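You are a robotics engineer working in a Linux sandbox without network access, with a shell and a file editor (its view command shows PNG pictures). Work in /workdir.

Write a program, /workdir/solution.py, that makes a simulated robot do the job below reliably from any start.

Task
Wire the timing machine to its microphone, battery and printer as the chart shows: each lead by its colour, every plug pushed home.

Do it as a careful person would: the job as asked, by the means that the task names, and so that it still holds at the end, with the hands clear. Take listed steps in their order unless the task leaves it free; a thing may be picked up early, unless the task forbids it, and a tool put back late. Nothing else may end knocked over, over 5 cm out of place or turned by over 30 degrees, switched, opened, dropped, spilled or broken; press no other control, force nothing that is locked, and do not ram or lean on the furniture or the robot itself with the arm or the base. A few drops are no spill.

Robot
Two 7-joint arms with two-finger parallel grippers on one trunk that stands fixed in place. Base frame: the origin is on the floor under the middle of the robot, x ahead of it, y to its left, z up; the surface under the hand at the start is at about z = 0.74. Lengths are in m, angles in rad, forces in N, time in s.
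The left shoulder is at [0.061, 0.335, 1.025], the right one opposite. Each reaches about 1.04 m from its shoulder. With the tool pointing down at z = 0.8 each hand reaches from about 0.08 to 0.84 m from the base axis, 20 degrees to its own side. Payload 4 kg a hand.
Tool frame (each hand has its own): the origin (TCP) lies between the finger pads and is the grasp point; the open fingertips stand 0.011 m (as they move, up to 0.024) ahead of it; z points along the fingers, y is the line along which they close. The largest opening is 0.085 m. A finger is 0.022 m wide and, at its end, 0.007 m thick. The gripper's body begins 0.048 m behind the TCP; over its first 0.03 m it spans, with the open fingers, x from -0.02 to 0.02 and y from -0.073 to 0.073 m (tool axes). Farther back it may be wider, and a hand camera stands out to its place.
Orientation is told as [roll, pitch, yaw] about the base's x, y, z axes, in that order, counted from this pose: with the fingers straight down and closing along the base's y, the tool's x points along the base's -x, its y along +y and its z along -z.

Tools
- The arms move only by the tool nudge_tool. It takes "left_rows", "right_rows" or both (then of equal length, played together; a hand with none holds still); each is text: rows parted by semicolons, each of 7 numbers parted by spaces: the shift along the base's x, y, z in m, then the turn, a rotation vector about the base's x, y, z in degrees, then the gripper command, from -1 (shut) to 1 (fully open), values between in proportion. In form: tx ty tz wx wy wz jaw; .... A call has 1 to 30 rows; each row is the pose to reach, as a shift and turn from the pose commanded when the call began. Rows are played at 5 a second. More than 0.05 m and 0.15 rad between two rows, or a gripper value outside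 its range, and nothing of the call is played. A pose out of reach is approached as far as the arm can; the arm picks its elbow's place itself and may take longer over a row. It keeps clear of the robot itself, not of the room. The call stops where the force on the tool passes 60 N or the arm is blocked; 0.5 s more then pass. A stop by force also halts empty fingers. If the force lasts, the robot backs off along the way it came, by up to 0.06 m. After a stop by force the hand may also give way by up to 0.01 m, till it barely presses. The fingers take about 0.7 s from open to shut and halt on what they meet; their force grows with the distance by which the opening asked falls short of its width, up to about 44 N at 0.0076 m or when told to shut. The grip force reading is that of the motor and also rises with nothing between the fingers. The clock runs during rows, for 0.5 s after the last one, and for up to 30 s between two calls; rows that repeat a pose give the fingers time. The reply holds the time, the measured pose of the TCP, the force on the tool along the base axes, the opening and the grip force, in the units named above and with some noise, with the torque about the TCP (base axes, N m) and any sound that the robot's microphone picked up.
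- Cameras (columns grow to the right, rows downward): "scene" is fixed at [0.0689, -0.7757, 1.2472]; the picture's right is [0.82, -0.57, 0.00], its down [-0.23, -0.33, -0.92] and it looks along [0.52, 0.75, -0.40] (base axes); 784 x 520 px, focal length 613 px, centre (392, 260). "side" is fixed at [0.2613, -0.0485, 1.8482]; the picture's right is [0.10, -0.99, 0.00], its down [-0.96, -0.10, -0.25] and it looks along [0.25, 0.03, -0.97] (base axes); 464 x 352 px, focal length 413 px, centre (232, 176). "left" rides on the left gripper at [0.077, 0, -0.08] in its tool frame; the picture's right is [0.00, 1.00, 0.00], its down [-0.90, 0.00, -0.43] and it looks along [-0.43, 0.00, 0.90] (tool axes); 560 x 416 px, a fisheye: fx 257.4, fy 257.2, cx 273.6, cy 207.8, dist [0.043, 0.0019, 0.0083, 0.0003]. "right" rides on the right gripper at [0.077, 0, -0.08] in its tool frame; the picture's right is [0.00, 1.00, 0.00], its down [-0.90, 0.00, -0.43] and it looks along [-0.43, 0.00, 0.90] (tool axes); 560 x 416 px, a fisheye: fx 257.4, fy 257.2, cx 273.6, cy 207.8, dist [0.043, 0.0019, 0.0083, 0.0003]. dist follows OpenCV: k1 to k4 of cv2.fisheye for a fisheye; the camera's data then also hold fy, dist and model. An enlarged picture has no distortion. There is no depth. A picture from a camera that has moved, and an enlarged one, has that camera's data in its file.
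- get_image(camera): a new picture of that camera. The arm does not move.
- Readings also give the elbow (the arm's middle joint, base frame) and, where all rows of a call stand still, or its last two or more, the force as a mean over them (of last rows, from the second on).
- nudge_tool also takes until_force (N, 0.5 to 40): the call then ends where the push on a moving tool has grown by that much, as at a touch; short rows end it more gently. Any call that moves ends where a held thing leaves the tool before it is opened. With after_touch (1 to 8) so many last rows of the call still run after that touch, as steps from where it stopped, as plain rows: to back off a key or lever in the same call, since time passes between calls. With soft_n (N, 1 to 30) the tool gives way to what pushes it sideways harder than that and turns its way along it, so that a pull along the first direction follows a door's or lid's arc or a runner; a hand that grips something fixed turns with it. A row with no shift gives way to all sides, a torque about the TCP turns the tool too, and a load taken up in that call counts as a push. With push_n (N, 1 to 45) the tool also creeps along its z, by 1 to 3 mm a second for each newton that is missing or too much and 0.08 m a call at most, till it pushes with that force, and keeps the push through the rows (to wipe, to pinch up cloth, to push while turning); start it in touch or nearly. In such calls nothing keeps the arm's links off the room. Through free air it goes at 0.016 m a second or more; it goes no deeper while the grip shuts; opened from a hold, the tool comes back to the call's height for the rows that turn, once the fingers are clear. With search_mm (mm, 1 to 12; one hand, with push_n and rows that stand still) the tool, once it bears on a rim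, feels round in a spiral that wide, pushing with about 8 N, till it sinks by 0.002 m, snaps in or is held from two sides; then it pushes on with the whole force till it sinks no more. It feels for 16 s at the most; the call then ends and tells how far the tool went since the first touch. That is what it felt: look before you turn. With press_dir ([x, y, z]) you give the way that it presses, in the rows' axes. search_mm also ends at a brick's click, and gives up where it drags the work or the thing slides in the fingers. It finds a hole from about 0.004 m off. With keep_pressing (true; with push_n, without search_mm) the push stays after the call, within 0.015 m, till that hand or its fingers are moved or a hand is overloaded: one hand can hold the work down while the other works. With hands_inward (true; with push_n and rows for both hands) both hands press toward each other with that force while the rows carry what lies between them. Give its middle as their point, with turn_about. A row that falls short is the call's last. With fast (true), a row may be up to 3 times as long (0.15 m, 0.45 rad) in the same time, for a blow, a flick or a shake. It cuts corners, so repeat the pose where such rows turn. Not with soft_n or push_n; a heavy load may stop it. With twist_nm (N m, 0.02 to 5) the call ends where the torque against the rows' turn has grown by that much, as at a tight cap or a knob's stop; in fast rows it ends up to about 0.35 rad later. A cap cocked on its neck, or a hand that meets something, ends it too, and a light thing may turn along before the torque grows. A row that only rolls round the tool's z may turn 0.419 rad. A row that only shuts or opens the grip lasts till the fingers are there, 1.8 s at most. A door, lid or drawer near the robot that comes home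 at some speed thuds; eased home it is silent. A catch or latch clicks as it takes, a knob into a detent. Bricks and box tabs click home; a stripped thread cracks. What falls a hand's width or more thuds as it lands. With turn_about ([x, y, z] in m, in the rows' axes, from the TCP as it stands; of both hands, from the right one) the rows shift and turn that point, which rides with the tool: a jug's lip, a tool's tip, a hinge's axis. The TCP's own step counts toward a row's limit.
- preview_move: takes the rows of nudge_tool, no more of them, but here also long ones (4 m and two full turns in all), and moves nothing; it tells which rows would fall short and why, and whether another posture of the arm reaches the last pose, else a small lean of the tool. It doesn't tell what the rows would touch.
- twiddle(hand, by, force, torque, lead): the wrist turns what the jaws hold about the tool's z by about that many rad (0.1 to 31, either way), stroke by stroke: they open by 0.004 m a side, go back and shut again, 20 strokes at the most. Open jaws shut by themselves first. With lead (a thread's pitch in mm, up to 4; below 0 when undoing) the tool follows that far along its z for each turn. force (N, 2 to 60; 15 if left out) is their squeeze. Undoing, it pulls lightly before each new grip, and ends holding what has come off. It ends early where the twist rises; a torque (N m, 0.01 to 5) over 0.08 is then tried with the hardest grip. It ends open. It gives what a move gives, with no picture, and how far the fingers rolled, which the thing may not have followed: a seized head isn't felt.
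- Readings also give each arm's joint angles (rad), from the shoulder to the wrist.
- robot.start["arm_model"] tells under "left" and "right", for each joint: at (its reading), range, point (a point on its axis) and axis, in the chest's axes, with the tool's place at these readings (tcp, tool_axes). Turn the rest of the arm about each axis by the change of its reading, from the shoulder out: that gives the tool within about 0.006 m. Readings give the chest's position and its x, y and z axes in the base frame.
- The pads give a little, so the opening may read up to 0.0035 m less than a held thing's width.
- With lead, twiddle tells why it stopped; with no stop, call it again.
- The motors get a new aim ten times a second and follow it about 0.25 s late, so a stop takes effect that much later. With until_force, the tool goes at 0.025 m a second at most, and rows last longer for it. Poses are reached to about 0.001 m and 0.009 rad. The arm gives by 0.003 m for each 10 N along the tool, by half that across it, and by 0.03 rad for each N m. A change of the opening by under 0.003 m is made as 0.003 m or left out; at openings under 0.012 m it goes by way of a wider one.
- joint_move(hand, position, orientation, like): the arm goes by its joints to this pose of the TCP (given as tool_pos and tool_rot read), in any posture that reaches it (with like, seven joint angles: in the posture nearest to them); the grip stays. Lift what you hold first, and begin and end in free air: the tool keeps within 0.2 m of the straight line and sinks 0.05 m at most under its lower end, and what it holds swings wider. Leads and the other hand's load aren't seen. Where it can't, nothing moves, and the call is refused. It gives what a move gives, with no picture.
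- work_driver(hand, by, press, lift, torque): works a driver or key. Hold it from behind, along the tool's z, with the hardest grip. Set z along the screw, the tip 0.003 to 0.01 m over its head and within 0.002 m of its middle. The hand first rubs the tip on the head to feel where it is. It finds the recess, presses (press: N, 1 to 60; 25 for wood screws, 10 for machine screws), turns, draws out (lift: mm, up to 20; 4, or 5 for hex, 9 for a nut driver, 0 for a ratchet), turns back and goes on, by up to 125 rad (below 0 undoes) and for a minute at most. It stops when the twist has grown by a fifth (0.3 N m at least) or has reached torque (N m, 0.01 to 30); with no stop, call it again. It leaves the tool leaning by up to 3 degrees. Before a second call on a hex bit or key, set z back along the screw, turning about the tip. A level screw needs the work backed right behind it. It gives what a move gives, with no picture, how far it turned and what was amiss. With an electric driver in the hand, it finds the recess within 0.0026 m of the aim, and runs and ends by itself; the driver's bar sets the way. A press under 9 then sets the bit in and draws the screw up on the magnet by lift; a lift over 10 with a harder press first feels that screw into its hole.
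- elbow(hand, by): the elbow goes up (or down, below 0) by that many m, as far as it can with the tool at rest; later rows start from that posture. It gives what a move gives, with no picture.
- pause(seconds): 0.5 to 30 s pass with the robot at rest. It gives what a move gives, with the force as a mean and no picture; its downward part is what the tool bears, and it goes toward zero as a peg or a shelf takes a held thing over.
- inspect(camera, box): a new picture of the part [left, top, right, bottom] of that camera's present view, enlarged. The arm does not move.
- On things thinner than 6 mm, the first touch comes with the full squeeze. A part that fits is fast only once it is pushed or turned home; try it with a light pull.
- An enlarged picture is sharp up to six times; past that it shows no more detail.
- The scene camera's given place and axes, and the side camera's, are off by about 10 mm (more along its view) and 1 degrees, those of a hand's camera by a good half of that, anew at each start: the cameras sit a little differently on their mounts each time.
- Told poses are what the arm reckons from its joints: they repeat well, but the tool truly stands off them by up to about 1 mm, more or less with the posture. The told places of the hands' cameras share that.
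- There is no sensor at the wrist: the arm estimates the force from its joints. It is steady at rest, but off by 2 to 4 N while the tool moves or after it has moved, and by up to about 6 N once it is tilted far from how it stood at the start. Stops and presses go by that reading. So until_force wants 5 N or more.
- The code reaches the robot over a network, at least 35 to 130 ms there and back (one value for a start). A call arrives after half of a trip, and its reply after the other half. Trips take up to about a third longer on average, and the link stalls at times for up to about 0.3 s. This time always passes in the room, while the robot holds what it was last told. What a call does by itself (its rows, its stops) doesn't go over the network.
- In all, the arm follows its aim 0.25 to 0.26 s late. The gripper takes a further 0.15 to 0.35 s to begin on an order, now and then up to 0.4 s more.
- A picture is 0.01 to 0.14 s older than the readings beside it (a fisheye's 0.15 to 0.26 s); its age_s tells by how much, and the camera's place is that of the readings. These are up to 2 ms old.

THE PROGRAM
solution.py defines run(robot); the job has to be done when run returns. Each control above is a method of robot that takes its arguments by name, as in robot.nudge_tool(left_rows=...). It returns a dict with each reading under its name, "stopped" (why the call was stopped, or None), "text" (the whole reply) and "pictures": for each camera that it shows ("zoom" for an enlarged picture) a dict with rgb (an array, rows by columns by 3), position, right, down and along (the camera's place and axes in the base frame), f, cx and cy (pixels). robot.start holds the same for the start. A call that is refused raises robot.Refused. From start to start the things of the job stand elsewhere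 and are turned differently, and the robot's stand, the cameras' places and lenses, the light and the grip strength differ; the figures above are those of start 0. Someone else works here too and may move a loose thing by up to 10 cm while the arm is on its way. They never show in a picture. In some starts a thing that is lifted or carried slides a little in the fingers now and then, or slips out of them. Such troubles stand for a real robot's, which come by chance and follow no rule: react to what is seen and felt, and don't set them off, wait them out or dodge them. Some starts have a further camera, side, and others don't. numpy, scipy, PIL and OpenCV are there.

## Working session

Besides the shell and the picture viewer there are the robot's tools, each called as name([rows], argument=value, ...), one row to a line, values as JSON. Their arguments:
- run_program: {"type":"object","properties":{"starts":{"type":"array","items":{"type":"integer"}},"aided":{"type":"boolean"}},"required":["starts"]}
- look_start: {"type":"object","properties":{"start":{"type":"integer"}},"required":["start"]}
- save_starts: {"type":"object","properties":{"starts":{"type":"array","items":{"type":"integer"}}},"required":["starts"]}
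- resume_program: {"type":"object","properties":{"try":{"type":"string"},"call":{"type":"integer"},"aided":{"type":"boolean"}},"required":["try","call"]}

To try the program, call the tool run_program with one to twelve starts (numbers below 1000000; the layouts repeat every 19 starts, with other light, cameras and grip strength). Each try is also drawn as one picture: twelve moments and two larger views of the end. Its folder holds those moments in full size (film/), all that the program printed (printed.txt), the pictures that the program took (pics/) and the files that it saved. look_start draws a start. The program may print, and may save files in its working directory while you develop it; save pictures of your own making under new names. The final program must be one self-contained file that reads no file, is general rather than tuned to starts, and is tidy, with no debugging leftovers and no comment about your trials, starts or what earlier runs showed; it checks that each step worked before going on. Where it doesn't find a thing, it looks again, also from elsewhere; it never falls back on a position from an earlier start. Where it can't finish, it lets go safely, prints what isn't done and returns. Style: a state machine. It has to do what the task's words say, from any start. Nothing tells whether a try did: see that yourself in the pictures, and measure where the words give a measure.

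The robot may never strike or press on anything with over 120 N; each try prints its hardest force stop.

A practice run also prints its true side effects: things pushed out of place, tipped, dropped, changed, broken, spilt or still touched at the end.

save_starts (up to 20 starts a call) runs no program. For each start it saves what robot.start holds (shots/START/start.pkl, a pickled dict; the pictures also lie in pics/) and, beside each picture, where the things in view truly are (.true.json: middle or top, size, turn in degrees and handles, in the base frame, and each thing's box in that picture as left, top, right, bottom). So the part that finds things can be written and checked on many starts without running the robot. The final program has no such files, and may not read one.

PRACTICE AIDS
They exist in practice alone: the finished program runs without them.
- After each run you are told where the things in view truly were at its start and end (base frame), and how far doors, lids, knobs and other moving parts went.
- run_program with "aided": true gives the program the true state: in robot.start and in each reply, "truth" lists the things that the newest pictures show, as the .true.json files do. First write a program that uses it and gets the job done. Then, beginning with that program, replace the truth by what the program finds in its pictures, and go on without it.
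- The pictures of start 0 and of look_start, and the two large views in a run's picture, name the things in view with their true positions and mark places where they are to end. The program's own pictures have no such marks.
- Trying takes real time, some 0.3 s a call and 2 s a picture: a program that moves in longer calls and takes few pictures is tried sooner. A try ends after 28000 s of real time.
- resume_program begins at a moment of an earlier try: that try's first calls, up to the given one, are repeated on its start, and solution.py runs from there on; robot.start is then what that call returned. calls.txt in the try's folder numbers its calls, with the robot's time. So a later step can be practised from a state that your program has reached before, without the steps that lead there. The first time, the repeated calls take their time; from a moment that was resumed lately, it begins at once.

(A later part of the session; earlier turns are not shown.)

```bash
cd /workdir && cat src/a_core.py src/c_plug.py
```

```text
from dataclasses import dataclass
from enum import Enum, auto
from itertools import product

import cv2
import numpy as np
from scipy.optimize import least_squares
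from scipy.spatial.transform import Rotation

TABLE = 0.74
UP = np.array([0.0, 0.0, 1.0])
FINGERS_DOWN = np.diag([-1.0, 1.0, -1.0])
CAMERA_PLACE = np.array([0.077, 0.0, -0.08])
CAMERA_AXES = np.array([[0.0, 1.0, 0.0], [-0.9026, 0.0, -0.4305], [-0.4305, 0.0, 0.9026]])


def heading(yaw):
    return np.array([np.cos(yaw), np.sin(yaw), 0.0])


def leftward(yaw):
    return np.array([-np.sin(yaw), np.cos(yaw), 0.0])


def wrap(angle):
    return (angle + np.pi) % (2 * np.pi) - np.pi


def turned(yaw, rise=0.0, roll=0.0):
    """Axes (ahead, left, up) as columns, after a roll, a rise of the nose and a yaw."""
    return Rotation.from_euler("xyz", [roll, -rise, yaw]).as_matrix()


def tool_axes(yaw, tilt=0.0, roll=0.0):
    """Tool axes with the fingers swung forward from the vertical by tilt."""
    return turned(yaw, tilt, roll) @ FINGERS_DOWN


def fingertip_reach(tilt):
    """How far the shut fingertips stand ahead of the tool point, and how far below it."""
    return (0.024 * np.sin(tilt) + 0.011 * np.cos(tilt), 0.024 * np.cos(tilt) + 0.011 * abs(np.sin(tilt)))


def raised(pose, by):
    return pose[0] + by * UP, pose[1]


class View:
    """A picture of a hand camera, placed by the tool's pose and the camera's mount error."""

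    def __init__(self, picture, tcp, axes, mount):
        self.picture, self.rgb = picture, picture["rgb"]
        self.tcp, self.axes = tcp, axes
        self.remount(mount)

    def remount(self, mount):
        self.eye = self.tcp + self.axes @ (CAMERA_PLACE + mount[:3] @ CAMERA_AXES)
        self.frame = Rotation.from_rotvec(mount[3:]).as_matrix().T @ CAMERA_AXES @ self.axes.T
        return self

    def project(self, points):
        p = self.picture
        c = (np.asarray(points) - self.eye) @ self.frame.T
        if p.get("model") == "fisheye":
            r = np.maximum(np.hypot(c[..., 0], c[..., 1]), 1e-9)
            t = np.arctan2(r, c[..., 2])
            scale = t * np.polyval([*p["dist"][::-1], 1.0], t * t) / r
        else:
            scale = 1.0 / np.maximum(c[..., 2], 1e-6)
        return np.stack([p["f"] * scale * c[..., 0] + p["cx"],
                         p.get("fy", p["f"]) * scale * c[..., 1] + p["cy"]], -1)

    def footprint(self, point):
        """The size of a pixel at a point."""
        return (point - self.eye) @ self.frame[2] / self.picture["f"]

    def holds(self, pixels, margin=0):
        rows, columns = self.rgb.shape[:2]
        return np.all((pixels >= margin) & (pixels <= [columns - 1 - margin, rows - 1 - margin]), -1)

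    def sample(self, points, image=None):
        """The picture's values at a two-dimensional grid of points."""
        return lookup(self.rgb if image is None else image, self.project(points))


def lookup(image, pixels):
    pixels = np.clip(pixels, -1e4, 1e4).astype(np.float32)
    return cv2.remap(image, pixels[..., 0], pixels[..., 1], cv2.INTER_LINEAR, borderMode=cv2.BORDER_REPLICATE)


# ---------------------------------------------------------------- the leads

BODY_LENGTH, SLEEVE_LENGTH = 0.028, 0.010
CABLE_OPENING = 0.014
WOOD_TINT = (-52, 10, 0.45, 1.2)


def ring(along, width, height, corner):
    """Points round a cross-section with rounded corners, in a plug's axes."""
    angles = np.radians(np.arange(0, 360, 90)[:, None] + np.linspace(0, 90, 5))
    signs = np.sign(np.stack([np.cos(angles), np.sin(angles)], -1).sum(1, keepdims=True))
    points = signs * [width / 2 - corner, height / 2 - corner] + corner * np.stack([np.cos(angles), np.sin(angles)], -1)
    return np.insert(points.reshape(-1, 2), 0, along, axis=1)


class Lead:
    """A cable with a like plug at each end.

    A plug's pose is x, y, z of its shoulder (where the metal tip leaves the body), yaw and rise.
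    """

    def __init__(self, colour, sockets, body, tip, tint, contrast):
        self.colour, self.sockets = colour, sockets
        self.width, self.height = body[0], body[-1]
        self.tip_length = tip[0]
        self.tint, self.contrast = tint, np.array(contrast, np.float32)
        self.round = len(body) == 1
        if self.round:
            sections = ((0.0, 0.0014), (-0.0007, 0.0), (0.001 - BODY_LENGTH, 0.0), (-BODY_LENGTH, 0.002))
            self.body = np.vstack([ring(s, *(body[0] - less) * np.array([1, 1, 0.5])) for s, less in sections])
            self.grip_width = self.thickness = body[0] * np.cos(np.pi / 8)
        else:
            corner = 0.0019
            self.body = np.vstack([
                ring(end + way * corner * (1 - np.cos(a)), *(np.array(body) - 2 * corner * (1 - np.sin(a))),
                     corner * np.sin(a))
                for end, way in ((0.0, -1), (-BODY_LENGTH, 1)) for a in np.radians([10, 45, 90])])
            self.grip_width, self.thickness = body
        self.sleeve = np.vstack([ring(-BODY_LENGTH, 0.0076, 0.0076, 0.0038),
                                 ring(-BODY_LENGTH - SLEEVE_LENGTH, 0.0056, 0.0056, 0.0028)])
        self.tip = np.vstack([ring(s, tip[1], tip[-1], tip[-1] / 2) for s in (0.0, tip[0])])
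        self.opening = self.width + 0.008

    def shows(self, tint, brightness):
        """Which pixels have this lead's colour, from their tint and brightness against the mat."""
        match = has_hue(tint, *self.tint)
        return match & (brightness > 0.18) if self.colour == "white" else match

    def grip(self, plug, tilt, roll=0.0, above=0.0):
        """The tool pose that holds a plug by its body, with the fingertips short of its shoulder and underside."""
        ahead, below = fingertip_reach(tilt)
        frame = turned(plug[3], plug[4], roll)
        tcp = plug[:3] + frame @ [-ahead - 0.0035, 0.0, below + 0.0012 - self.thickness / 2 + above]
        return tcp, frame @ tool_axes(0.0, tilt)

    def rim(self, view, pose):
        """Points along the body's outline in a view (in the plug's axes), and their outward directions."""
        pixels = view.project(placed(self.body, pose))
        order = cv2.convexHull(pixels.astype(np.float32), clockwise=False, returnPoints=False).ravel()
        order = np.append(order, order[0])
        steps = np.diff(pixels[order], axis=0)
        run = np.append(0, np.cumsum(np.linalg.norm(steps, axis=1)))
        marks = np.arange(0, run[-1], 0.0006 / view.footprint(pose[:3]))
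        side = np.searchsorted(run, marks, "right") - 1
        points = np.stack([np.interp(marks, run, self.body[order, i]) for i in range(3)], -1)
        normals = steps[side][:, ::-1] * [1, -1] / np.linalg.norm(steps[side], axis=1, keepdims=True)
        sleeve = cv2.convexHull(view.project(placed(self.sleeve, pose)).astype(np.float32))
        clear = [cv2.pointPolygonTest(sleeve, (float(u), float(v)), True) * view.footprint(pose[:3]) < -0.0007
                 for u, v in view.project(placed(points, pose))]
        return points[clear], normals[clear]

    def edges(self, view, pose, reach, held):
        """Outline points, outward directions and the pixels of the edges found near them."""
        points, normals = self.rim(view, pose)
        if held:
            bare = (points[:, 0] < 0.002 - BODY_LENGTH) | (abs(points[:, 1]) < self.grip_width / 2 - 0.0015)
            points, normals = points[bare], normals[bare]
        step = 0.0001 / view.footprint(pose[:3])
        offsets = np.arange(-round(reach / 0.0001) - 8, round(reach / 0.0001) + 9) * step
        pixels = view.project(placed(points, pose))
        logs = np.log(view.rgb + np.float32(100))
        profiles = sum(lookup(logs, (pixels + side * step * normals[:, ::-1] * [1, -1])[:, None]
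                              + offsets[:, None] * normals[:, None]) for side in (-2, 0, 2)) / 3
        slopes = -np.gradient(cv2.GaussianBlur(profiles, (17, 1), 2.0), axis=1)[:, 8:-8]
        falls = np.linalg.norm(np.maximum(slopes @ self.contrast.reshape(-1, 3).T, 0.0), axis=-1)
        peaks = (falls * np.exp(-0.5 * np.linspace(-1, 1, falls.shape[1]) ** 2))[:, 1:-1].argmax(1) + 1
        sizes = falls[np.arange(len(peaks)), peaks]
        shifts = [peak + np.clip(vertex(*fall[peak - 1:peak + 2]), -1, 1) for fall, peak in zip(falls, peaks)]
        found = pixels + ((np.array(shifts) + 8) * step + offsets[0])[:, None] * normals
        good = (sizes > max(0.15 * np.percentile(sizes, 80), 0.003)) & view.holds(found, 3)
        return points[good], normals[good], found[good], len(points)

    def fit(self, view, prior, leeway, reaches=(0.003, 0.0015, 0.0007), held=False):
        """Refine a plug's pose on its outline, within a leeway along its own axes.

        Returns the pose and the share of the outline that the view bears out.
        """
        pose = prior
        for reach in reaches:
            points, normals, found, count = self.edges(view, pose, reach, held)

            def gaps(p):
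                return ((view.project(placed(points, p)) - found) * normals).sum(1) * view.footprint(prior[:3])

            def cost(p):
                scaled = gaps(p) / (reach / 3)
                change = np.append((p - prior)[:3] @ turned(prior[3]), (p - prior)[3:])
                return np.append(scaled / (1 + scaled ** 2) ** 0.4, change / leeway * (reaches[-1] / reach))

            pose = least_squares(cost, pose, x_scale=[0.001, 0.001, 0.001, 0.05, 0.05], max_nfev=20).x
        return pose, np.sum(abs(gaps(pose)) < 0.0004) / count


def placed(points, pose):
    """Points in a plug's axes, in the base frame."""
    return points @ turned(pose[3], pose[4]).T + pose[:3]


def make_leads():
    """The five leads, each with the two sockets that the chart gives it, the left one first."""
    machine = "timing machine"
    return [
        Lead("yellow", (("microphone", "SIGNAL"), (machine, "SIGNAL")), (0.014,), (0.030, 0.00635),
             (-78, 9, 0.62, 3.0), (0.5, 0.5, -1.0)),
        Lead("blue", (("microphone", "TURN"), (machine, "TURN")), (0.015, 0.013), (0.013, 0.012, 0.008),
             (114, 18, 0.17, 3.0), (-0.3, -0.9, 1.0)),
        Lead("red", ((machine, "12 V"), ("battery", "OUT 1")), (0.012,), (0.010, 0.0055),
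             (-8, 14, 0.5, 3.0), (1.0, -1.0, 0.0)),
        Lead("white", ((machine, "DATA"), ("printer", "DATA")), (0.016, 0.010), (0.009, 0.012, 0.0045),
             (-38, 25, 0.06, 0.36), ((1.0, 0.0, -1.0), (0.22, 0.22, 0.0))),
        Lead("green", (("battery", "OUT 2"), ("printer", "12 V")), (0.012,), (0.010, 0.0055),
             (-128, 12, 0.42, 3.0), (-0.5, 1.0, -0.5))]


def tint_of(rgb):
    """Red and blue against green, on a log scale."""
    logs = np.log(np.asarray(rgb, np.float32) + 4.0)
    return logs[..., [0, 2]] - logs[..., 1:2]


def has_hue(tint, hue, tolerance, least, most):
    """Which tints lie in a wedge, given by its angle and half width in degrees and its range of strength."""
    along, aside = tint @ heading(np.radians(hue))[:2], tint @ leftward(np.radians(hue))[:2]
    return (along > least) & (along < most) & (abs(aside) < 0.04 + along * np.tan(np.radians(tolerance)))


def backed(pose, by):
    """A plug's pose, drawn back along its heading."""
    return pose - np.append(by * heading(pose[3]), [0.0, 0.0])


def middle_of(pose):
    return placed(np.array([-BODY_LENGTH / 2, 0.0, 0.0]), pose)


def patch(middle, yaw, along, across):
    """A grid of points a millimetre apart over two ranges from a point, ahead and to the left."""
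    s, t = np.meshgrid(np.arange(along[0], along[1] + 1e-4, 0.001), np.arange(across[0], across[1] + 1e-4, 0.001))
    return middle + s[..., None] * heading(yaw) + t[..., None] * leftward(yaw)


class Plan:
    """A view from above, laid flat on the table in cells of a millimetre and sorted by colour."""

    CELL = 0.001
    LEVEL = TABLE + 0.005

    def __init__(self, view, middle, half, mat_tint, leads, solids):
        self.view, self.origin = view, np.array(middle[:2]) - half
        rows, columns = np.indices((round(2 * half / self.CELL),) * 2)
        self.points = np.dstack([self.origin[0] + self.CELL * rows, self.origin[1] + self.CELL * columns,
                                 np.full(rows.shape, self.LEVEL)])
        pixels = view.project(self.points)
        rgb = lookup(cv2.GaussianBlur(view.rgb, (0, 0), 0.3 * self.CELL / view.footprint(self.points[0, 0])), pixels)
        self.seen = view.holds(pixels, 2) & (rgb.max(-1) > 20) & ~self.behind(solids)
        self.seen[[0, -1]] = self.seen[:, [0, -1]] = False
        tint = tint_of(rgb)
        for _ in range(3):
            near = self.seen & (np.linalg.norm(tint - mat_tint, axis=-1) < 0.12)
            mat_tint = np.median(tint[near], 0) if near.sum() > 500 else mat_tint
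        tint -= mat_tint
        light = np.log(rgb.mean(-1, dtype=np.float32) + 4.0)
        brightness = light - cv2.blur(cv2.morphologyEx(light, cv2.MORPH_OPEN, np.ones((25, 25))), (5, 5))
        self.colours = {lead.colour: self.seen & lead.shows(tint, brightness) for lead in leads}
        self.leads = np.any(list(self.colours.values()), 0)
        self.mat = self.seen & (np.linalg.norm(tint, axis=-1) < 0.12) & ~self.leads
        wood = self.seen & has_hue(tint, *WOOD_TINT)
        top = cv2.morphologyEx((self.mat | wood).astype(np.uint8), cv2.MORPH_OPEN, np.ones((7, 7)))
        self.table = cv2.morphologyEx(top, cv2.MORPH_CLOSE, np.ones((41, 41))) > 0
        self.plugs = {lead.colour: self.find_plugs(lead) for lead in leads}
        self.bulky = self.behind([placed(part, pose) for lead in leads for _, pose in self.plugs[lead.colour]
                                  for part in (lead.body, lead.tip)])
        self.rgb = rgb  #DBG

    def cells(self, points):
        """Row and column where the camera's sight through each point meets the plan."""
        ray = np.asarray(points) - self.view.eye
        spots = self.view.eye + ray * ((self.LEVEL - self.view.eye[2]) / ray[..., 2:])
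        return (spots[..., :2] - self.origin) / self.CELL

    def behind(self, solids):
        """The cells that convex things hide, each given by its corners."""
        mask = np.zeros(self.points.shape[:2], np.uint8)
        for corners in solids:
            cv2.fillConvexPoly(mask, cv2.convexHull(np.round(self.cells(corners)[:, ::-1]).astype(np.int32)), 1)
        return mask > 0

    def at(self, image, points):
        """A map's values at points."""
        cells = self.cells(points)
        return lookup(image.astype(np.float32), cells.reshape(1, -1, 2)[..., ::-1]).reshape(cells.shape[:-1])

    def shows(self, pose):
        """Whether a plug at this pose would be in full view."""
        return self.at(self.seen, patch(pose[:3], pose[3], (-0.045, 0.0), (-0.012, 0.012))).mean() > 0.97

    def find_plugs(self, lead):
        """Where a lead's plugs seem to lie: (score, pose), the best first."""
        own = self.colours[lead.colour]
        others = cv2.dilate((self.leads & ~own).astype(np.uint8), np.ones((3, 3))) > 0
        evidence = np.where(own, 1.0, np.where(others | ~self.seen, 0.45, 0.0)).astype(np.float32)
        mass = cv2.blur(own.astype(np.float32), (11, 11)) * self.table
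        along, across = np.meshgrid(np.arange(-0.052, 0.0161, 0.001), np.arange(-0.013, 0.0131, 0.001))
        body = (abs(along + BODY_LENGTH / 2) < BODY_LENGTH / 2) & (abs(across) < lead.width / 2 - 0.0005)
        tail = (along < -BODY_LENGTH) & (abs(across) < 0.0021)
        around = ((abs(across) > np.where(along < -BODY_LENGTH - 0.002, 0.005, lead.width / 2 + 0.0015))
                  | (along > (0.011 if lead.colour == "white" else 0.002)))
        ahead = around & (along > 0) & (abs(across) < 0.004)
        weights = (0.75 * body / body.sum() + 0.25 * tail / tail.sum()
                   - 0.8 * around / around.sum() - 0.1 * ahead / ahead.sum()).astype(np.float32)
        matches = []
        while mass.max() > 0.5 and len(matches) < 600:
            row, column = np.unravel_index(mass.argmax(), mass.shape)
            cv2.circle(mass, (int(column), int(row)), 12, 0, -1)
            for yaw in np.radians(np.arange(-180, 180, 6)):
                grid = patch(self.points[row, column], yaw, (-0.052, 0.044), (-0.019, 0.019))
                _, score, _, (i, j) = cv2.minMaxLoc(cv2.matchTemplate(self.at(evidence, grid), weights, cv2.TM_CCORR))
                matches.append((score, np.array([*grid[j + 13, i + 52, :2], TABLE + lead.thickness / 2, yaw, 0.0])))
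        plugs = []
        for score, pose in sorted(matches, key=lambda match: -match[0]):
            if score < 0.62:
                break
            if not any(overlap(pose, other) for _, other in plugs):
                plugs.append((score, pose))
        return plugs

    def has_room(self, middle, yaw, opening, own):
        """Whether the open fingers can come down on both sides of a thing without meeting another."""
        foreign = cv2.dilate(self.behind([own]).astype(np.uint8), np.ones((5, 5))) == 0
        tips = patch(middle, yaw, (-0.012, 0.012), (-opening / 2 - 0.008, opening / 2 + 0.008))
        links = patch(middle, yaw, (-0.012, 0.012), (-opening / 2 - 0.013, opening / 2 + 0.013))
        return (self.at((self.leads | ~self.seen) & foreign, tips).sum() < 10
                and self.at(self.bulky & foreign, links).sum() < 10)

    def is_covered(self, lead, pose):
        """Whether another lead lies over a plug or crosses its tip."""
        others = self.leads & ~self.colours[lead.colour]
        body = patch(pose[:3], pose[3], (0.002 - BODY_LENGTH, -0.003), (0.002 - lead.width / 2, lead.width / 2 - 0.002))
        beside = [patch(pose[:3], pose[3], (0.0, lead.tip_length), sorted(side * np.array([0.0085, 0.011])))
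                  for side in (-1, 1)]
        return (self.at(others | ~self.seen, body).sum() > 25
                or all(self.at(others, strip).sum() > 4 for strip in beside))

    def is_free(self, lead, pose):
        """Whether a plug can be taken by its body and lifted."""
        own = placed(np.vstack([lead.body, lead.sleeve, lead.tip]), pose)
        return self.has_room(middle_of(pose), pose[3], lead.opening, own) and not self.is_covered(lead, pose)

    def holds_on(self, lead, pose, skip=0.012):
        """The places behind a plug where the fingers can take its cable alone: (point, yaw towards the plug)."""
        path = self.trace(lead, pose)
        holds = []
        for i in range(round(skip / 0.004), len(path) - 3):
            point, ahead = path[i][0], path[i - 3][0] - path[i + 3][0]
            own = [spot + side * leftward(yaw) for spot, yaw in path[max(i - 4, 0):i + 5] for side in (-0.002, 0.002)]
            yaw = np.arctan2(ahead[1], ahead[0])
            if self.at(self.table, point[None])[0] > 0.5 and self.has_room(point, yaw, CABLE_OPENING, np.array(own)):
                holds.append((point, yaw))
        return holds

    def trace(self, lead, pose):
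        """The cable behind a plug: (point, yaw towards the plug) at every 4 mm where it is on top."""
        own = cv2.GaussianBlur(self.colours[lead.colour].astype(np.float32), (0, 0), 1.2)
        cell = self.cells(placed(np.array([-BODY_LENGTH - SLEEVE_LENGTH, 0.0, 0.0]), pose))
        point, yaw = np.append(self.origin + self.CELL * cell, self.LEVEL), pose[3]
        path, missed = [], 0
        for _ in range(100):
            turns = yaw + np.radians(np.arange(-24, 25, 3))
            values = np.array([self.at(own, point - np.outer([0.004, 0.008, 0.012], heading(turn))).mean()
                               - 0.3 * abs(turn - yaw) for turn in turns])
            missed = 0 if values.max() > 0.3 else missed + 1
            yaw = yaw if missed else turns[values.argmax()]
            point = point - 0.004 * heading(yaw)
            if missed > 6:
                break
            if self.at(own, point[None])[0] > 0.5:
                path.append((point, yaw))
        return path


def overlap(pose, other):
    """Whether two plugs at these poses would take up the same place."""
    line = np.outer(np.linspace(-BODY_LENGTH, 0.0, 6), [1.0, 0.0, 0.0])
    return np.linalg.norm(placed(line, pose)[:, None, :2] - placed(line, other)[None, :, :2], axis=-1).min() < 0.008
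```

```bash
cd /workdir && cat src/d_hand.py src/e_bench.py
```

```text
# ---------------------------------------------------------------- the hands

FULL_OPENING = 0.085
CLEAR_HEIGHT = TABLE + 0.19
UPPER_ARM, FOREARM, WRIST_TO_TOOL = 0.42, 0.314, 0.31
GIVE = 0.0004
ELBOW_OUT = [-0.6, 0.9, -1.45, 1.7, 1.2, 1.4, 1.9]


def hand_outline(opening):
    """Points on the outside of the gripper, its camera and the wrist, in tool axes."""
    slices = [(0.024, 0.011, opening / 2 + 0.007), (0.008, 0.012, opening / 2 + 0.015),
              (-0.010, 0.014, opening / 2 + 0.018), (-0.027, 0.016, opening / 2 + 0.032),
              (-0.046, 0.016, opening / 3 + 0.047), (-0.064, 0.016, opening / 8 + 0.063),
              (-0.080, 0.016, opening / 8 + 0.061)]
    points = [(i * x, j * y, z) for z, x, y in slices for i in (-1, 1) for j in (-1, -0.5, 0, 0.5, 1)]
    points += [(x * np.cos(a), y * np.sin(a), z) for a in np.radians(np.arange(0, 360, 30))
               for z, x, y in [(z, 0.038, 0.043) for z in (-0.075, -0.10, -0.125)]
               + [(z, 0.047, 0.047) for z in (-0.15, -0.19, -0.23, -0.27, -0.31)]]
    points += [CAMERA_PLACE + 0.022 * np.array([i, j, k]) for i in (-1, 1) for j in (-1, 1) for k in (-1, 1)]
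    return np.array(points)


def hand_distance(points, tcp, axes):
    """How far points are from a hand that holds a plug, taken as rounded bars: fingers, knuckles, wrist, camera."""
    local = (points - tcp) @ axes
    bars = [((0, 0, -0.04), (0, 0, 0.008), 0.026), ((0, -0.046, -0.055), (0, 0.046, -0.055), 0.029),
            ((0, 0, -0.31), (0, 0, -0.11), 0.048), (CAMERA_PLACE, CAMERA_PLACE, 0.035)]
    return np.min([np.linalg.norm(local - np.clip(local, low, high), axis=-1) - radius
                   for low, high, radius in bars], 0)


class Hand:
    """One arm with its gripper and camera."""

    def __init__(self, robot, name, readings):
        self.robot, self.name, self.readings = robot, name, readings
        self.side = 1 if name == "left" else -1
        self.shoulder = np.array([0.061, 0.335 * self.side, 1.025])
        self.berth = np.array([0.44, 0.48 * self.side, TABLE + 0.33])
        self.lens = robot.start["pictures"][name]
        self.opening = FULL_OPENING
        self.mount, self.lift = np.zeros(6), 0.0
        self.mat_tint = None
        self.parked = False
        self.snapped = False
        self.pressing = None

    def note(self, reply):
        self.readings.clear()
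        self.readings.update(reply)

    def read(self, key):
        return np.array(self.readings[f"{self.name}_{key}"])

    @property
    def tcp(self):
        return self.read("tool_pos") - self.lift * UP

    @property
    def axes(self):
        return Rotation.from_euler("xyz", self.read("tool_rot")).as_matrix() @ FINGERS_DOWN

    @property
    def force(self):
        steady = f"{self.name}_mean force" in self.readings and not self.readings["stopped"]
        return self.read("mean force" if steady else "contact_force")

    def slack(self, *poses):
        """How much room the arm has at the worst of these poses, before it is fully folded, stretched or twisted."""
        tcp, axes = (np.array(part) for part in zip(*poses))
        span = tcp - WRIST_TO_TOOL * axes[..., 2] - self.shoulder
        length = np.linalg.norm(span, axis=-1, keepdims=True)
        along = span / length
        left = np.cross(UP, along) / np.linalg.norm(along[..., :2], axis=-1, keepdims=True)
        elbow = 0.766 * self.side * left + 0.643 * np.cross(along, left)
        bend = np.arccos(np.clip((length ** 2 + FOREARM ** 2 - UPPER_ARM ** 2) / (2 * length * FOREARM), -1, 1))
        forearm = np.cos(bend) * along - np.sin(bend) * elbow
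        twist = np.arctan2(-self.side * (forearm * axes[..., 1]).sum(-1), (forearm * axes[..., 0]).sum(-1))
        return np.min([length[..., 0] - 0.25, 0.715 - length[..., 0], 0.1 * (2.1 - abs(wrap(twist - 1.0)))], (0, 1))

    def row(self, shift, turn):
        return " ".join(f"{value:.5f}" for value in (*shift, *np.degrees(turn), 2 * self.opening / FULL_OPENING - 1))

    def go(self, tcp=None, axes=None, opening=None, step=0.045, pace=0.12, rest=2, **options):
        """Move straight to a pose, in rows of one step and one pace of turning at most. Returns the last reply."""
        shift = np.zeros(3) if tcp is None else tcp - self.tcp
        turn = np.zeros(3) if axes is None else Rotation.from_matrix(axes @ self.axes.T).as_rotvec()
        self.opening = self.opening if opening is None else opening
        count = max(np.linalg.norm(shift) / step, np.linalg.norm(turn) / pace, 1)
        calls = int(np.ceil(count / 25))
        count = int(np.ceil(count / calls))
        for call in range(calls):
            shares = [i / count for i in range(1, count + 1)] + [1.0] * (rest if call == calls - 1 else 0)
            rows = ";".join(self.row(shift * share / calls, turn * share / calls) for share in shares)
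            reply = self.robot.nudge_tool(**{f"{self.name}_rows": rows}, **options)
            self.note(reply)
            self.parked = False
            self.snapped |= "snap" in str(reply.get("heard"))
            if reply["stopped"]:
                break
        return reply

    def shift(self, by, **options):
        return self.go(self.tcp + by, **options)

    def feel(self, tcp, axes=None, step=0.012, limit=7):
        """Move to a pose unless something keeps holding the hand back. Returns whether it got there."""
        for attempt in range(4):
            start = self.tcp
            if not self.go(tcp, axes, step=step, until_force=limit)["stopped"]:
                return True
            dbg('FELT', self.name, self.tcp, tcp, self.force)  #DBG
            if attempt and np.linalg.norm(self.tcp - start) < 0.02:
                break
        return False

    def press(self, direction, force):
        """Lean on what the hand touches, and keep doing so. Returns whether it does, without slipping."""
        start, self.pressing = self.tcp, direction.tolist()
        # A stretched arm counts as blocked if the push builds up fully within the call, so the rest comes after it.
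        for rest in (3, 2, 1):
            if not self.go(rest=rest, push_n=force, press_dir=self.pressing, keep_pressing=True)["stopped"]:
                break
            dbg('  BLOCKED', rest)  #DBG
        self.note(self.robot.pause(seconds=1.0))
        dbg('  press', self.name, self.read('contact_force'), (self.tcp - start) * 1000)  #DBG
        return -self.read("contact_force") @ direction > 0.45 * force and np.linalg.norm(self.tcp - start) < 0.008

    def relax(self):
        """Stop leaning."""
        if self.pressing:
            start = self.tcp  #DBG
            self.go(rest=7, push_n=4, press_dir=self.pressing)
            dbg('  relax', self.name, self.read('contact_force'), (self.tcp - start) * 1000)  #DBG
            self.pressing = None

    def ease(self, unloaded):
        """Give way to what the hand holds, until the force on it reads about as it did without a load."""
        axes = self.axes
        for _ in range(4):
            if np.linalg.norm(self.force - unloaded) > 5:
                self.go(self.tcp + GIVE * (self.force - unloaded), axes, step=0.005, rest=3)

    def is_at(self, tcp, axes, within=0.003):
        turn = Rotation.from_matrix(axes @ self.axes.T).magnitude()
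        return np.linalg.norm(tcp - self.tcp) < within and turn < 10 * within

    def rise(self):
        if self.tcp[2] < CLEAR_HEIGHT - 0.01:
            self.shift((CLEAR_HEIGHT - self.tcp[2]) * UP, rest=0)

    def travel(self, tcp, axes, **options):
        """Go to a pose by way of the height that clears every device."""
        self.rise()
        if tcp[2] < CLEAR_HEIGHT - 0.01:
            self.go(np.array([*tcp[:2], CLEAR_HEIGHT]), axes, rest=0, **options)
        self.go(tcp, axes, **options)

    def reaches(self, *poses):
        """Whether the arm can go from where it stands through these poses."""
        rows = ";".join(self.row(tcp - self.tcp, Rotation.from_matrix(axes @ self.axes.T).as_rotvec())
                        for tcp, axes in poses)
        try:
            return "fall short" not in self.robot.preview_move(**{f"{self.name}_rows": rows})["text"]
        except self.robot.Refused:
            return False

    def park(self):
        """Stand aside, high up, with the elbow out so that the wrist has room to turn."""
        if self.parked:
            return
        self.relax()
        self.rise()
        self.go(self.berth, tool_axes(0.0), rest=0)
        try:
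            self.note(self.robot.joint_move(hand=self.name, position=self.berth.tolist(),
                                            orientation=[0.0, 0.0, 0.0], like=ELBOW_OUT))
        except self.robot.Refused:
            pass
        self.parked = True

    def below(self, eye, axes):
        """The tool position that puts the camera at a point."""
        return eye - axes @ (CAMERA_PLACE + self.mount[:3] @ CAMERA_AXES)

    def look(self, points):
        """An enlarged picture of the part of the camera's view that holds these points."""
        pixels = View(self.lens, self.tcp, self.axes, self.mount).project(points)
        size = np.array(self.lens["rgb"].shape[1::-1])
        low = np.clip(pixels.min(0), 0, size - 41)
        high = np.clip(pixels.max(0), low + 40, size - 1)
        reply = self.robot.inspect(camera=self.name, box=[int(value) for value in (*low, *high)])
        return View(reply["pictures"]["zoom"], self.tcp, self.axes, self.mount)

    def calibrate(self, device, sightings):
        """Fit the camera's mount and a device's pose to several views of it. Returns the misfit left."""
        def cost(p):
            misfits = [device.misfit(view.remount(p[:6]), seen, p[6:]) for view, seen in sightings]
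            return np.concatenate([*misfits, p[:6] / np.repeat([0.004, 0.006], 3), p[9:] / 0.0005])

        scale = [0.001] * 3 + [0.004] * 3 + [0.001, 0.001, 0.01, 0.001]
        fit = least_squares(cost, [*self.mount, *device.pose], loss="soft_l1", x_scale=scale)
        self.mount, device.pose = fit.x[:6], fit.x[6:]
        return np.median(abs(fit.fun))


# ---------------------------------------------------------------- the bench

MICROPHONE, MACHINE = "microphone", "timing machine"
GRIP_TILTS = np.radians([20, 27, 34, 15])
SIGHTING_GAP = 0.020
# Where to look for the devices from: y, then x, height over the table, yaw and tilt in degrees.
LOOKOUTS = [(0.12, 0.42, 0.21, 0, 30), (0.30, 0.44, 0.21, 0, 25), (-0.20, 0.42, 0.21, 0, 30),
            (0.10, 0.35, 0.19, 0, 20), (0.20, 0.36, 0.19, 25, 15), (-0.10, 0.35, 0.19, -15, 20),
            (-0.36, 0.46, 0.21, 0, 25), (0.20, 0.54, 0.20, 10, 30), (-0.20, 0.54, 0.20, 0, 30),
            (0.46, 0.46, 0.21, -10, 25), (-0.02, 0.46, 0.20, 20, 30)]
# Views that tell a camera's mount: distance from the front, then bearing, tilt and roll in degrees.
CALIBRATION_VIEWS = [(0.21, 0, 20, 0), (0.21, 25, 20, -18), (0.22, 25, 22, 20), (0.16, 0, 2, 0),
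                     (0.22, -25, 22, -20), (0.21, -25, 20, 18), (0.18, 0, 36, 0), (0.28, 0, 24, 0)]
LOCATING_VIEWS = [(0.19, 0, 20, 0), (0.17, 20, 18, 0), (0.17, -20, 18, 0), (0.19, 30, 28, 15), (0.19, -30, 28, -15)]


@dataclass
class Sighting:
    """A loose plug as last seen."""
    pose: np.ndarray
    score: float
    free: bool


@dataclass
class Stance:
    """A way of holding a plug at its socket, with the poses in which the other hand can hold the device."""
    cost: float
    hand: Hand
    tilt: float
    roll: float
    room: float
    braces: list


def touching(device, place, axes):
    """The tool position at which the lowest part of the shut fingertips rests on a place of a device's top."""
    across, depth, height = place
    corners = np.array([(x, y, 0.024) for x in (-0.011, 0.011) for y in (-0.007, 0.007)]) @ np.swapaxes(axes, -1, -2)
    lowest = corners[..., 2].min(-1, keepdims=True)
    weights = np.exp((lowest - corners[..., 2]) / 0.002)[..., None]
    tip = np.concatenate([((weights * corners).sum(-2) / weights.sum(-2))[..., :2], lowest], -1)
    return device.point(across, height) + depth * heading(device.pose[2]) - tip


def above(tcp):
    return np.array([*tcp[:2], max(tcp[2] + 0.035, CLEAR_HEIGHT)])


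class Bench:
    """What the robot knows of the devices and leads, and its ways of finding out."""

    def __init__(self, robot):
        readings = dict(robot.start)
        self.hands = [Hand(robot, name, readings) for name in ("left", "right")]
        self.devices = make_devices()
        self.leads = make_leads()
        self.plugged = {lead: set() for lead in self.leads}
        self.loose = {lead: [] for lead in self.leads}
        self.known_stances = {}

    def open_ends(self, lead):
        return [end for end in (0, 1) if end not in self.plugged[lead]]

    def note_plugged(self, lead, end, plugged):
        name, label = lead.sockets[end]
        for group, member in ((self.plugged[lead], end), (self.devices[name].taken, label)):
            (group.add if plugged else group.discard)(member)

    def seat(self, lead, end):
        """The pose of a plug that is home in one of its lead's sockets."""
        name, label = lead.sockets[end]
        return np.array([*self.devices[name].socket(label), self.devices[name].pose[2], 0.0])

    def clearance(self, pose, opening, but=None):
        """How near the hand at a pose comes to a device."""
        return self.distance(pose[0] + hand_outline(opening) @ pose[1].T, but).min()

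    def is_open(self, pose, opening):
        """Whether the hand can come down to a pose, clear of the devices and of the plugs that stand out of them."""
        plugs = [backed(self.seat(lead, end), by)[:3] - drop * UP for lead in self.leads for end in self.plugged[lead]
                 for by, drop in product((0.01, 0.035), (0.0, 0.02, 0.04))]
        return self.clearance(pose, opening) > 0.004 and np.all(hand_distance(np.reshape(plugs, (-1, 3)), *pose) > 0.007)

    def distance(self, points, but=None):
        return np.min([device.distance(points) for device in self.devices.values() if device is not but], 0)

    def other(self, hand):
        return self.hands[hand is self.hands[0]]

    def take(self, hand):
        """Clear the table for one hand."""
        self.other(hand).park()
        return hand

    def approach(self, lead, end, tilt, roll):
        """The tool poses of bringing a plug down before its socket and pushing it home."""
        seat = self.seat(lead, end)
        before = backed(seat, lead.tip_length + SIGHTING_GAP)
        return [raised(lead.grip(before, tilt, roll), 0.03), lead.grip(before, tilt, roll),
                lead.grip(backed(seat, 0.015), tilt, roll), lead.grip(seat, tilt, roll)]

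    def postures(self, lead, end):
        """How the hands can hold a plug at its socket: (cost, hand, tilt, roll, room from the other devices)."""
        device, postures = self.devices[lead.sockets[end][0]], []
        for tilt in GRIP_TILTS:
            for roll in np.radians([0, 14, -14, 26, -26] if lead.round else [0]):
                poses = self.approach(lead, end, tilt, roll)
                room = min(self.clearance(pose, lead.opening, device) for pose in poses)
                for hand in self.hands if room > 0.003 else ():
                    slack = hand.slack(*poses)
                    cost = 3 * abs(tilt - GRIP_TILTS[0]) + 3 * abs(roll) - 200 * min(room, 0.012) - 20 * min(slack, 0.04)
                    postures += [(cost, hand, tilt, roll, room)] * bool(slack > 0)
        return sorted(postures, key=lambda posture: posture[0])

    def stances(self, lead, end):
        """The ways of working at a socket, the best first; only those with the device held, if there are any."""
        poses = np.array([device.pose for device in self.devices.values()])
        known = self.known_stances.get((lead, end))
        if known is None or np.any(abs(known[0] - poses) > [0.004, 0.004, 0.05, 1.0]):
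            stances = {}
            for cost, hand, tilt, roll, room in self.postures(lead, end):
                if not getattr(stances.get((hand, tilt)), "braces", None):
                    effort, braces = self.braces(self.other(hand), lead, end, self.approach(lead, end, tilt, roll)[1:])
                    if braces or (hand, tilt) not in stances:
                        stances[hand, tilt] = Stance(cost + effort, hand, tilt, roll, room, braces)
            usable = [stance for stance in stances.values() if stance.braces] or stances.values()
            known = self.known_stances[lead, end] = poses, sorted(usable, key=lambda stance: stance.cost)
        return known[1]

    def braces(self, hand, lead, end, taken):
        """Where a hand can press on a device's top, behind a socket and clear of the other hand's poses.

        Returns the cost of the best way, and a list of (across, depth and height of the place, tool axes).
        """
        name, label = lead.sockets[end]
        device, outline = self.devices[name], hand_outline(0.0)
        upper, line = outline[outline[:, 2] < 0.0], device.offsets[label]

        def room(tcp, axes):
            points = tcp[:, None] + upper @ axes.transpose(0, 2, 1)
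            behind = device.depth + 0.05 - (points - device.point(0.0, 0.0)) @ heading(device.pose[2])
            return np.min([self.distance(points), behind, *(hand_distance(points, *pose) for pose in taken)], 0).min(1)

        angles = np.radians(np.reshape(np.meshgrid(np.arange(-20, 80, 14), np.arange(8, 61, 8.5),
                                                   np.arange(0, 360, 45)), (3, -1)).T)
        straight = np.arctan2(*(device.point(0.0, 0.0) - hand.shoulder)[1::-1])
        leaning = (Rotation.from_euler("ZYZ", angles * [-hand.side, -1, 1] + [straight, 0, 0]).as_matrix()
                   @ FINGERS_DOWN)
        turn = Rotation.from_matrix(leaning @ FINGERS_DOWN.T).magnitude()
        options = []
        for place in {(np.clip(line - hand.side * aside, low, high), depth, height)
                      for low, high, depth, height in BARE_STRIPS[name] for aside in (0.0, 0.03)}:
            tcp = touching(device, place, leaning)
            slack = hand.slack((tcp, leaning))
            near = np.flatnonzero(slack > 0)
            gap = room(tcp[near], leaning[near])
            costs = (1.2 * angles[near, 1] + 0.3 * turn[near] + 20 * abs(place[0] - line) + 0.5 * (place[2] == 0.114)
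                     - 80 * np.minimum(gap, 0.028) - 12 * np.minimum(slack[near], 0.05))
            options += [(cost, place, leaning[i]) for cost, i in zip(costs[gap > 0.010], near[gap > 0.010])]
        shares, braces = np.linspace(0, 1, 12)[:, None], []
        for cost, place, axes in sorted(options, key=lambda option: option[0])[:100]:
            tcp = touching(device, place, axes)
            back = Rotation.from_matrix(FINGERS_DOWN @ axes.T).as_rotvec()
            path = np.vstack([above(tcp) + shares * (goal - above(tcp)) for goal in (hand.berth, tcp)])
            turns = Rotation.from_rotvec(np.vstack([shares * back, 0 * shares * back])).as_matrix() @ axes
            if len(braces) < 12 and room(path, turns).min() > 0.010:
                braces.append((cost, place, axes))
        return braces[0][0] if braces else 0.0, [brace[1:] for brace in braces]

    def is_handy(self, device, room, held=True):
        """Whether a hand gets to each open socket of a device with that much room, and the other can hold it."""
        ends = [(lead, end) for lead in self.leads for end in self.open_ends(lead) if lead.sockets[end][0] == device.name]
        return (all(any(posture[-1] >= room for posture in self.postures(*key)) for key in ends) and
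                (not held or all(any(s.room >= room and s.braces for s in self.stances(*key)) for key in ends)))

    def roomy_pose(self, device, home):
        """The nearest pose of a device, not far from its home, at which it is handy; None if there is none."""
        def centre(pose):
            return pose[:2] + device.depth / 2 * heading(pose[2])[:2]

        start = device.pose
        moves = product(np.arange(-0.04, 0.001, 0.01), np.arange(0.0, 0.041, 0.01), np.radians(np.arange(-24, 1, 6)))
        goals = [np.array([*(centre(home) + move[:2] - device.depth / 2 * heading(home[2] + move[2])[:2]),
                           home[2] + move[2], 0.0]) for move in moves if np.hypot(*move[:2]) < 0.041]
        goals.sort(key=lambda goal: np.linalg.norm(centre(goal) - centre(start)) + 0.12 * abs(goal[2] - start[2]))
        try:
            for (room, held), device.pose in product(((0.013, True), (0.007, True), (0.007, False)), goals):
                right_side = np.linspace(*device.corners()[4:6], 12)
                if self.distance(right_side, device).min() > 0.010 and self.is_handy(device, room, held):
                    return device.pose
        finally:
            device.pose = start
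        return None

    def hand_for(self, y):
        """The hand to look at a place with: the one at work if it gets there, else the nearer."""
        for hand in self.hands:
            if not hand.parked and hand.side * y > -0.06:
                return self.take(hand)
        return self.take(self.hands[0 if y > 0 else 1])

    def find_devices(self, names):
        """Look along the bench until these devices are placed. Returns whether all are."""
        for name in names:
            self.devices[name].pose = None
        for y, x, height, yaw, tilt in LOOKOUTS:
            missing = [self.devices[name] for name in names if self.devices[name].pose is None]
            if not missing:
                break
            hand, yaw = self.hand_for(y), np.radians(yaw)
            hand.travel(np.array([x, y, TABLE + height]), tool_axes(yaw, np.radians(tilt)), opening=FULL_OPENING)
            ahead = hand.tcp * [1, 1, 0] + TABLE * UP
            view = hand.look([ahead + 0.15 * heading(yaw) + u * leftward(yaw) for u in (-0.2, 0.2)]
                             + [ahead + 0.5 * heading(yaw) + 0.07 * UP, ahead + 0.02 * heading(yaw)])
            for device in missing:
                likeness, pose = device.search(view)
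                dbg('search', y, device.name, round(likeness, 2), pose)  #DBG
                if likeness > 0.62 and not any(other.pose is not None and np.hypot(*(other.pose - pose)[:2]) < 0.07
                                               for other in self.devices.values()):
                    device.pose = pose * [1, 1, 1, 0]
        return all(self.devices[name].pose is not None for name in names)

    def facing(self, hand, device, distance, bearing, tilt, roll):
        """A tool pose from which the camera sees a device's front."""
        yaw = device.pose[2] + np.radians(bearing)
        axes = tool_axes(yaw, np.radians(tilt), np.radians(roll))
        tcp = hand.below(device.point(0.0, 0.0) - distance * heading(yaw), axes)
        return np.array([*tcp[:2], CLEAR_HEIGHT + 0.0005 * abs(roll)]), axes

    def look_at(self, hand, device):
        half = device.half + 0.02
        return hand.look(device.point(np.array([-half, half, -half, half]), np.array([-0.01, -0.01, 0.08, 0.08])))

    def calibrate(self, hand):
        """Learn where a hand's camera sits, and the mat's tint in it. Returns whether that worked."""
        device, sightings = self.devices[MACHINE], []
        self.take(hand)
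        for stance in CALIBRATION_VIEWS:
            pose = self.facing(hand, device, *stance)
            if not hand.reaches(pose):
                dbg('skip', stance)  #DBG
                continue
            hand.travel(*pose, opening=FULL_OPENING)
            view = self.look_at(hand, device)
            found = device.follow(view, device.pose, (0.014, 0.004, 0.002), 0.004)
            if found is None or device.likeness(view, found[0]) < 0.45:
                likeness, pose = device.search(view)
                found = device.follow(view, pose, (0.003,), 0.004) if likeness > 0.55 else None
            if found is None:
                dbg('unseen', stance)  #DBG
                continue
            if hand.mat_tint is None:
                strip = device.point(np.linspace(-0.08, 0.08, 50), np.zeros(50), found[0])
                strip = strip - np.multiply.outer(np.linspace(0.025, 0.06, 20), heading(found[0][2]))[:, None]
                hand.mat_tint = np.median(tint_of(view.sample(strip)).reshape(-1, 2), 0)
            sightings.append((view, found[1]))
            misfit = hand.calibrate(device, sightings)
            dbg(len(found[1]), hand.mount * 1000, round(misfit, 2), device.pose)  #DBG
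        if len(sightings) < 4 or misfit > 1.5:
            return False
        hand.lift += device.pose[3]
        device.pose[3] = 0.0
        return True

    def locate(self, hand, device):
        """Measure a device's pose with one hand, looking further if it has moved. Returns whether it was found."""
        last = device.pose
        for lookout in range(2):
            stands = [self.facing(hand, device, *stance) for stance in LOCATING_VIEWS]
            for stand in sorted(stands, key=lambda pose: -min(hand.slack(pose), 0.0))[:3]:
                self.take(hand).travel(*stand, opening=FULL_OPENING)
                pose = device.find_again(self.look_at(hand, device))
                if pose is not None:
                    dbg('locate', device.name, 0, pose, (pose - device.pose) * 1000)  #DBG
                    device.pose = pose * [1, 1, 1, 0]
                    return True
                dbg('NOT LOCATED', device.name)  #DBG
            if lookout or not self.find_devices([device.name]):
                break
        device.pose = last
        return False

    def examine(self, hand, lead, end):
        """How a plug sits in its socket, seen from where the device was located; None if it isn't there."""
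        seat = self.seat(lead, end)
        corners = [(s, t, 0.0) for s in (-0.04 - lead.tip_length, 0.01) for t in (-0.02, 0.02)]
        view = hand.look(placed(np.array(corners), seat))
        leeway = np.array([0.003, 0.0005, 0.0002, 0.04, 0.03])
        plug, share = max((lead.fit(view, backed(seat, gap), leeway) for gap in np.arange(0, lead.tip_length, 0.003)),
                          key=lambda fit: fit[1])
        dbg('examine', lead.colour, end, (plug - seat)[:3] @ turned(seat[3]) * 1000, (plug - seat)[3:], share, fit=(view, lead, plug, False))  #DBG
        return plug if share > 0.6 else None

    def look_down(self, hand, place, height):
        """Hold a hand's camera over a place, as nearly as the arm allows."""
        stands = []
        for tilt, roll, ahead in ((0, 0, 0.0), (-10, 0, 0.0), (0, 15, 0.0), (0, 0, 0.04), (10, 15, 0.0), (0, 30, 0.0),
                                  (-15, 0, 0.04), (15, 30, 0.0), (-20, 0, 0.08)):
            axes = tool_axes(0.0, np.radians(tilt), -hand.side * np.radians(roll))
            stands.append((hand.below(np.array([place[0] + ahead, place[1], TABLE + height]), axes), axes))
        self.take(hand).travel(*max(stands, key=lambda stand: min(hand.slack(stand), 0.005)))

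    def survey(self, hand, middle, half):
        """Make a plan of the table round a point from where a hand stands, and note the plugs in it."""
        view = hand.look([(middle[0] + i * half, middle[1] + j * half, TABLE)
                          for i, j in ((1, 0), (-1, 0), (0, 1), (0, -1))])
        solids = [device.corners() for device in self.devices.values()]
        solids += [placed(np.vstack([lead.body, lead.sleeve]), self.seat(lead, end))
                   for lead in self.leads for end in self.plugged[lead]]
        plan = Plan(view, middle, half, hand.mat_tint, self.leads, solids)
        for lead in self.leads:
            fresh = [Sighting(pose, score, plan.is_free(lead, pose))
                     for score, pose in plan.plugs[lead.colour] if plan.shows(pose)]
            stale = [old for old in self.loose[lead]
                     if not plan.shows(old.pose) and not any(overlap(old.pose, new.pose) for new in fresh)]
            self.loose[lead] = sorted(fresh + stale, key=lambda plug: -plug.score)[:len(self.open_ends(lead))]
        dbg('survey', hand.name, middle[:2], [(lead.colour, s.pose[[0, 1, 3]].round(3).tolist(), round(s.score, 2), s.free) for lead in self.leads for s in self.loose[lead]], plan=plan)  #DBG
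        return plan
```

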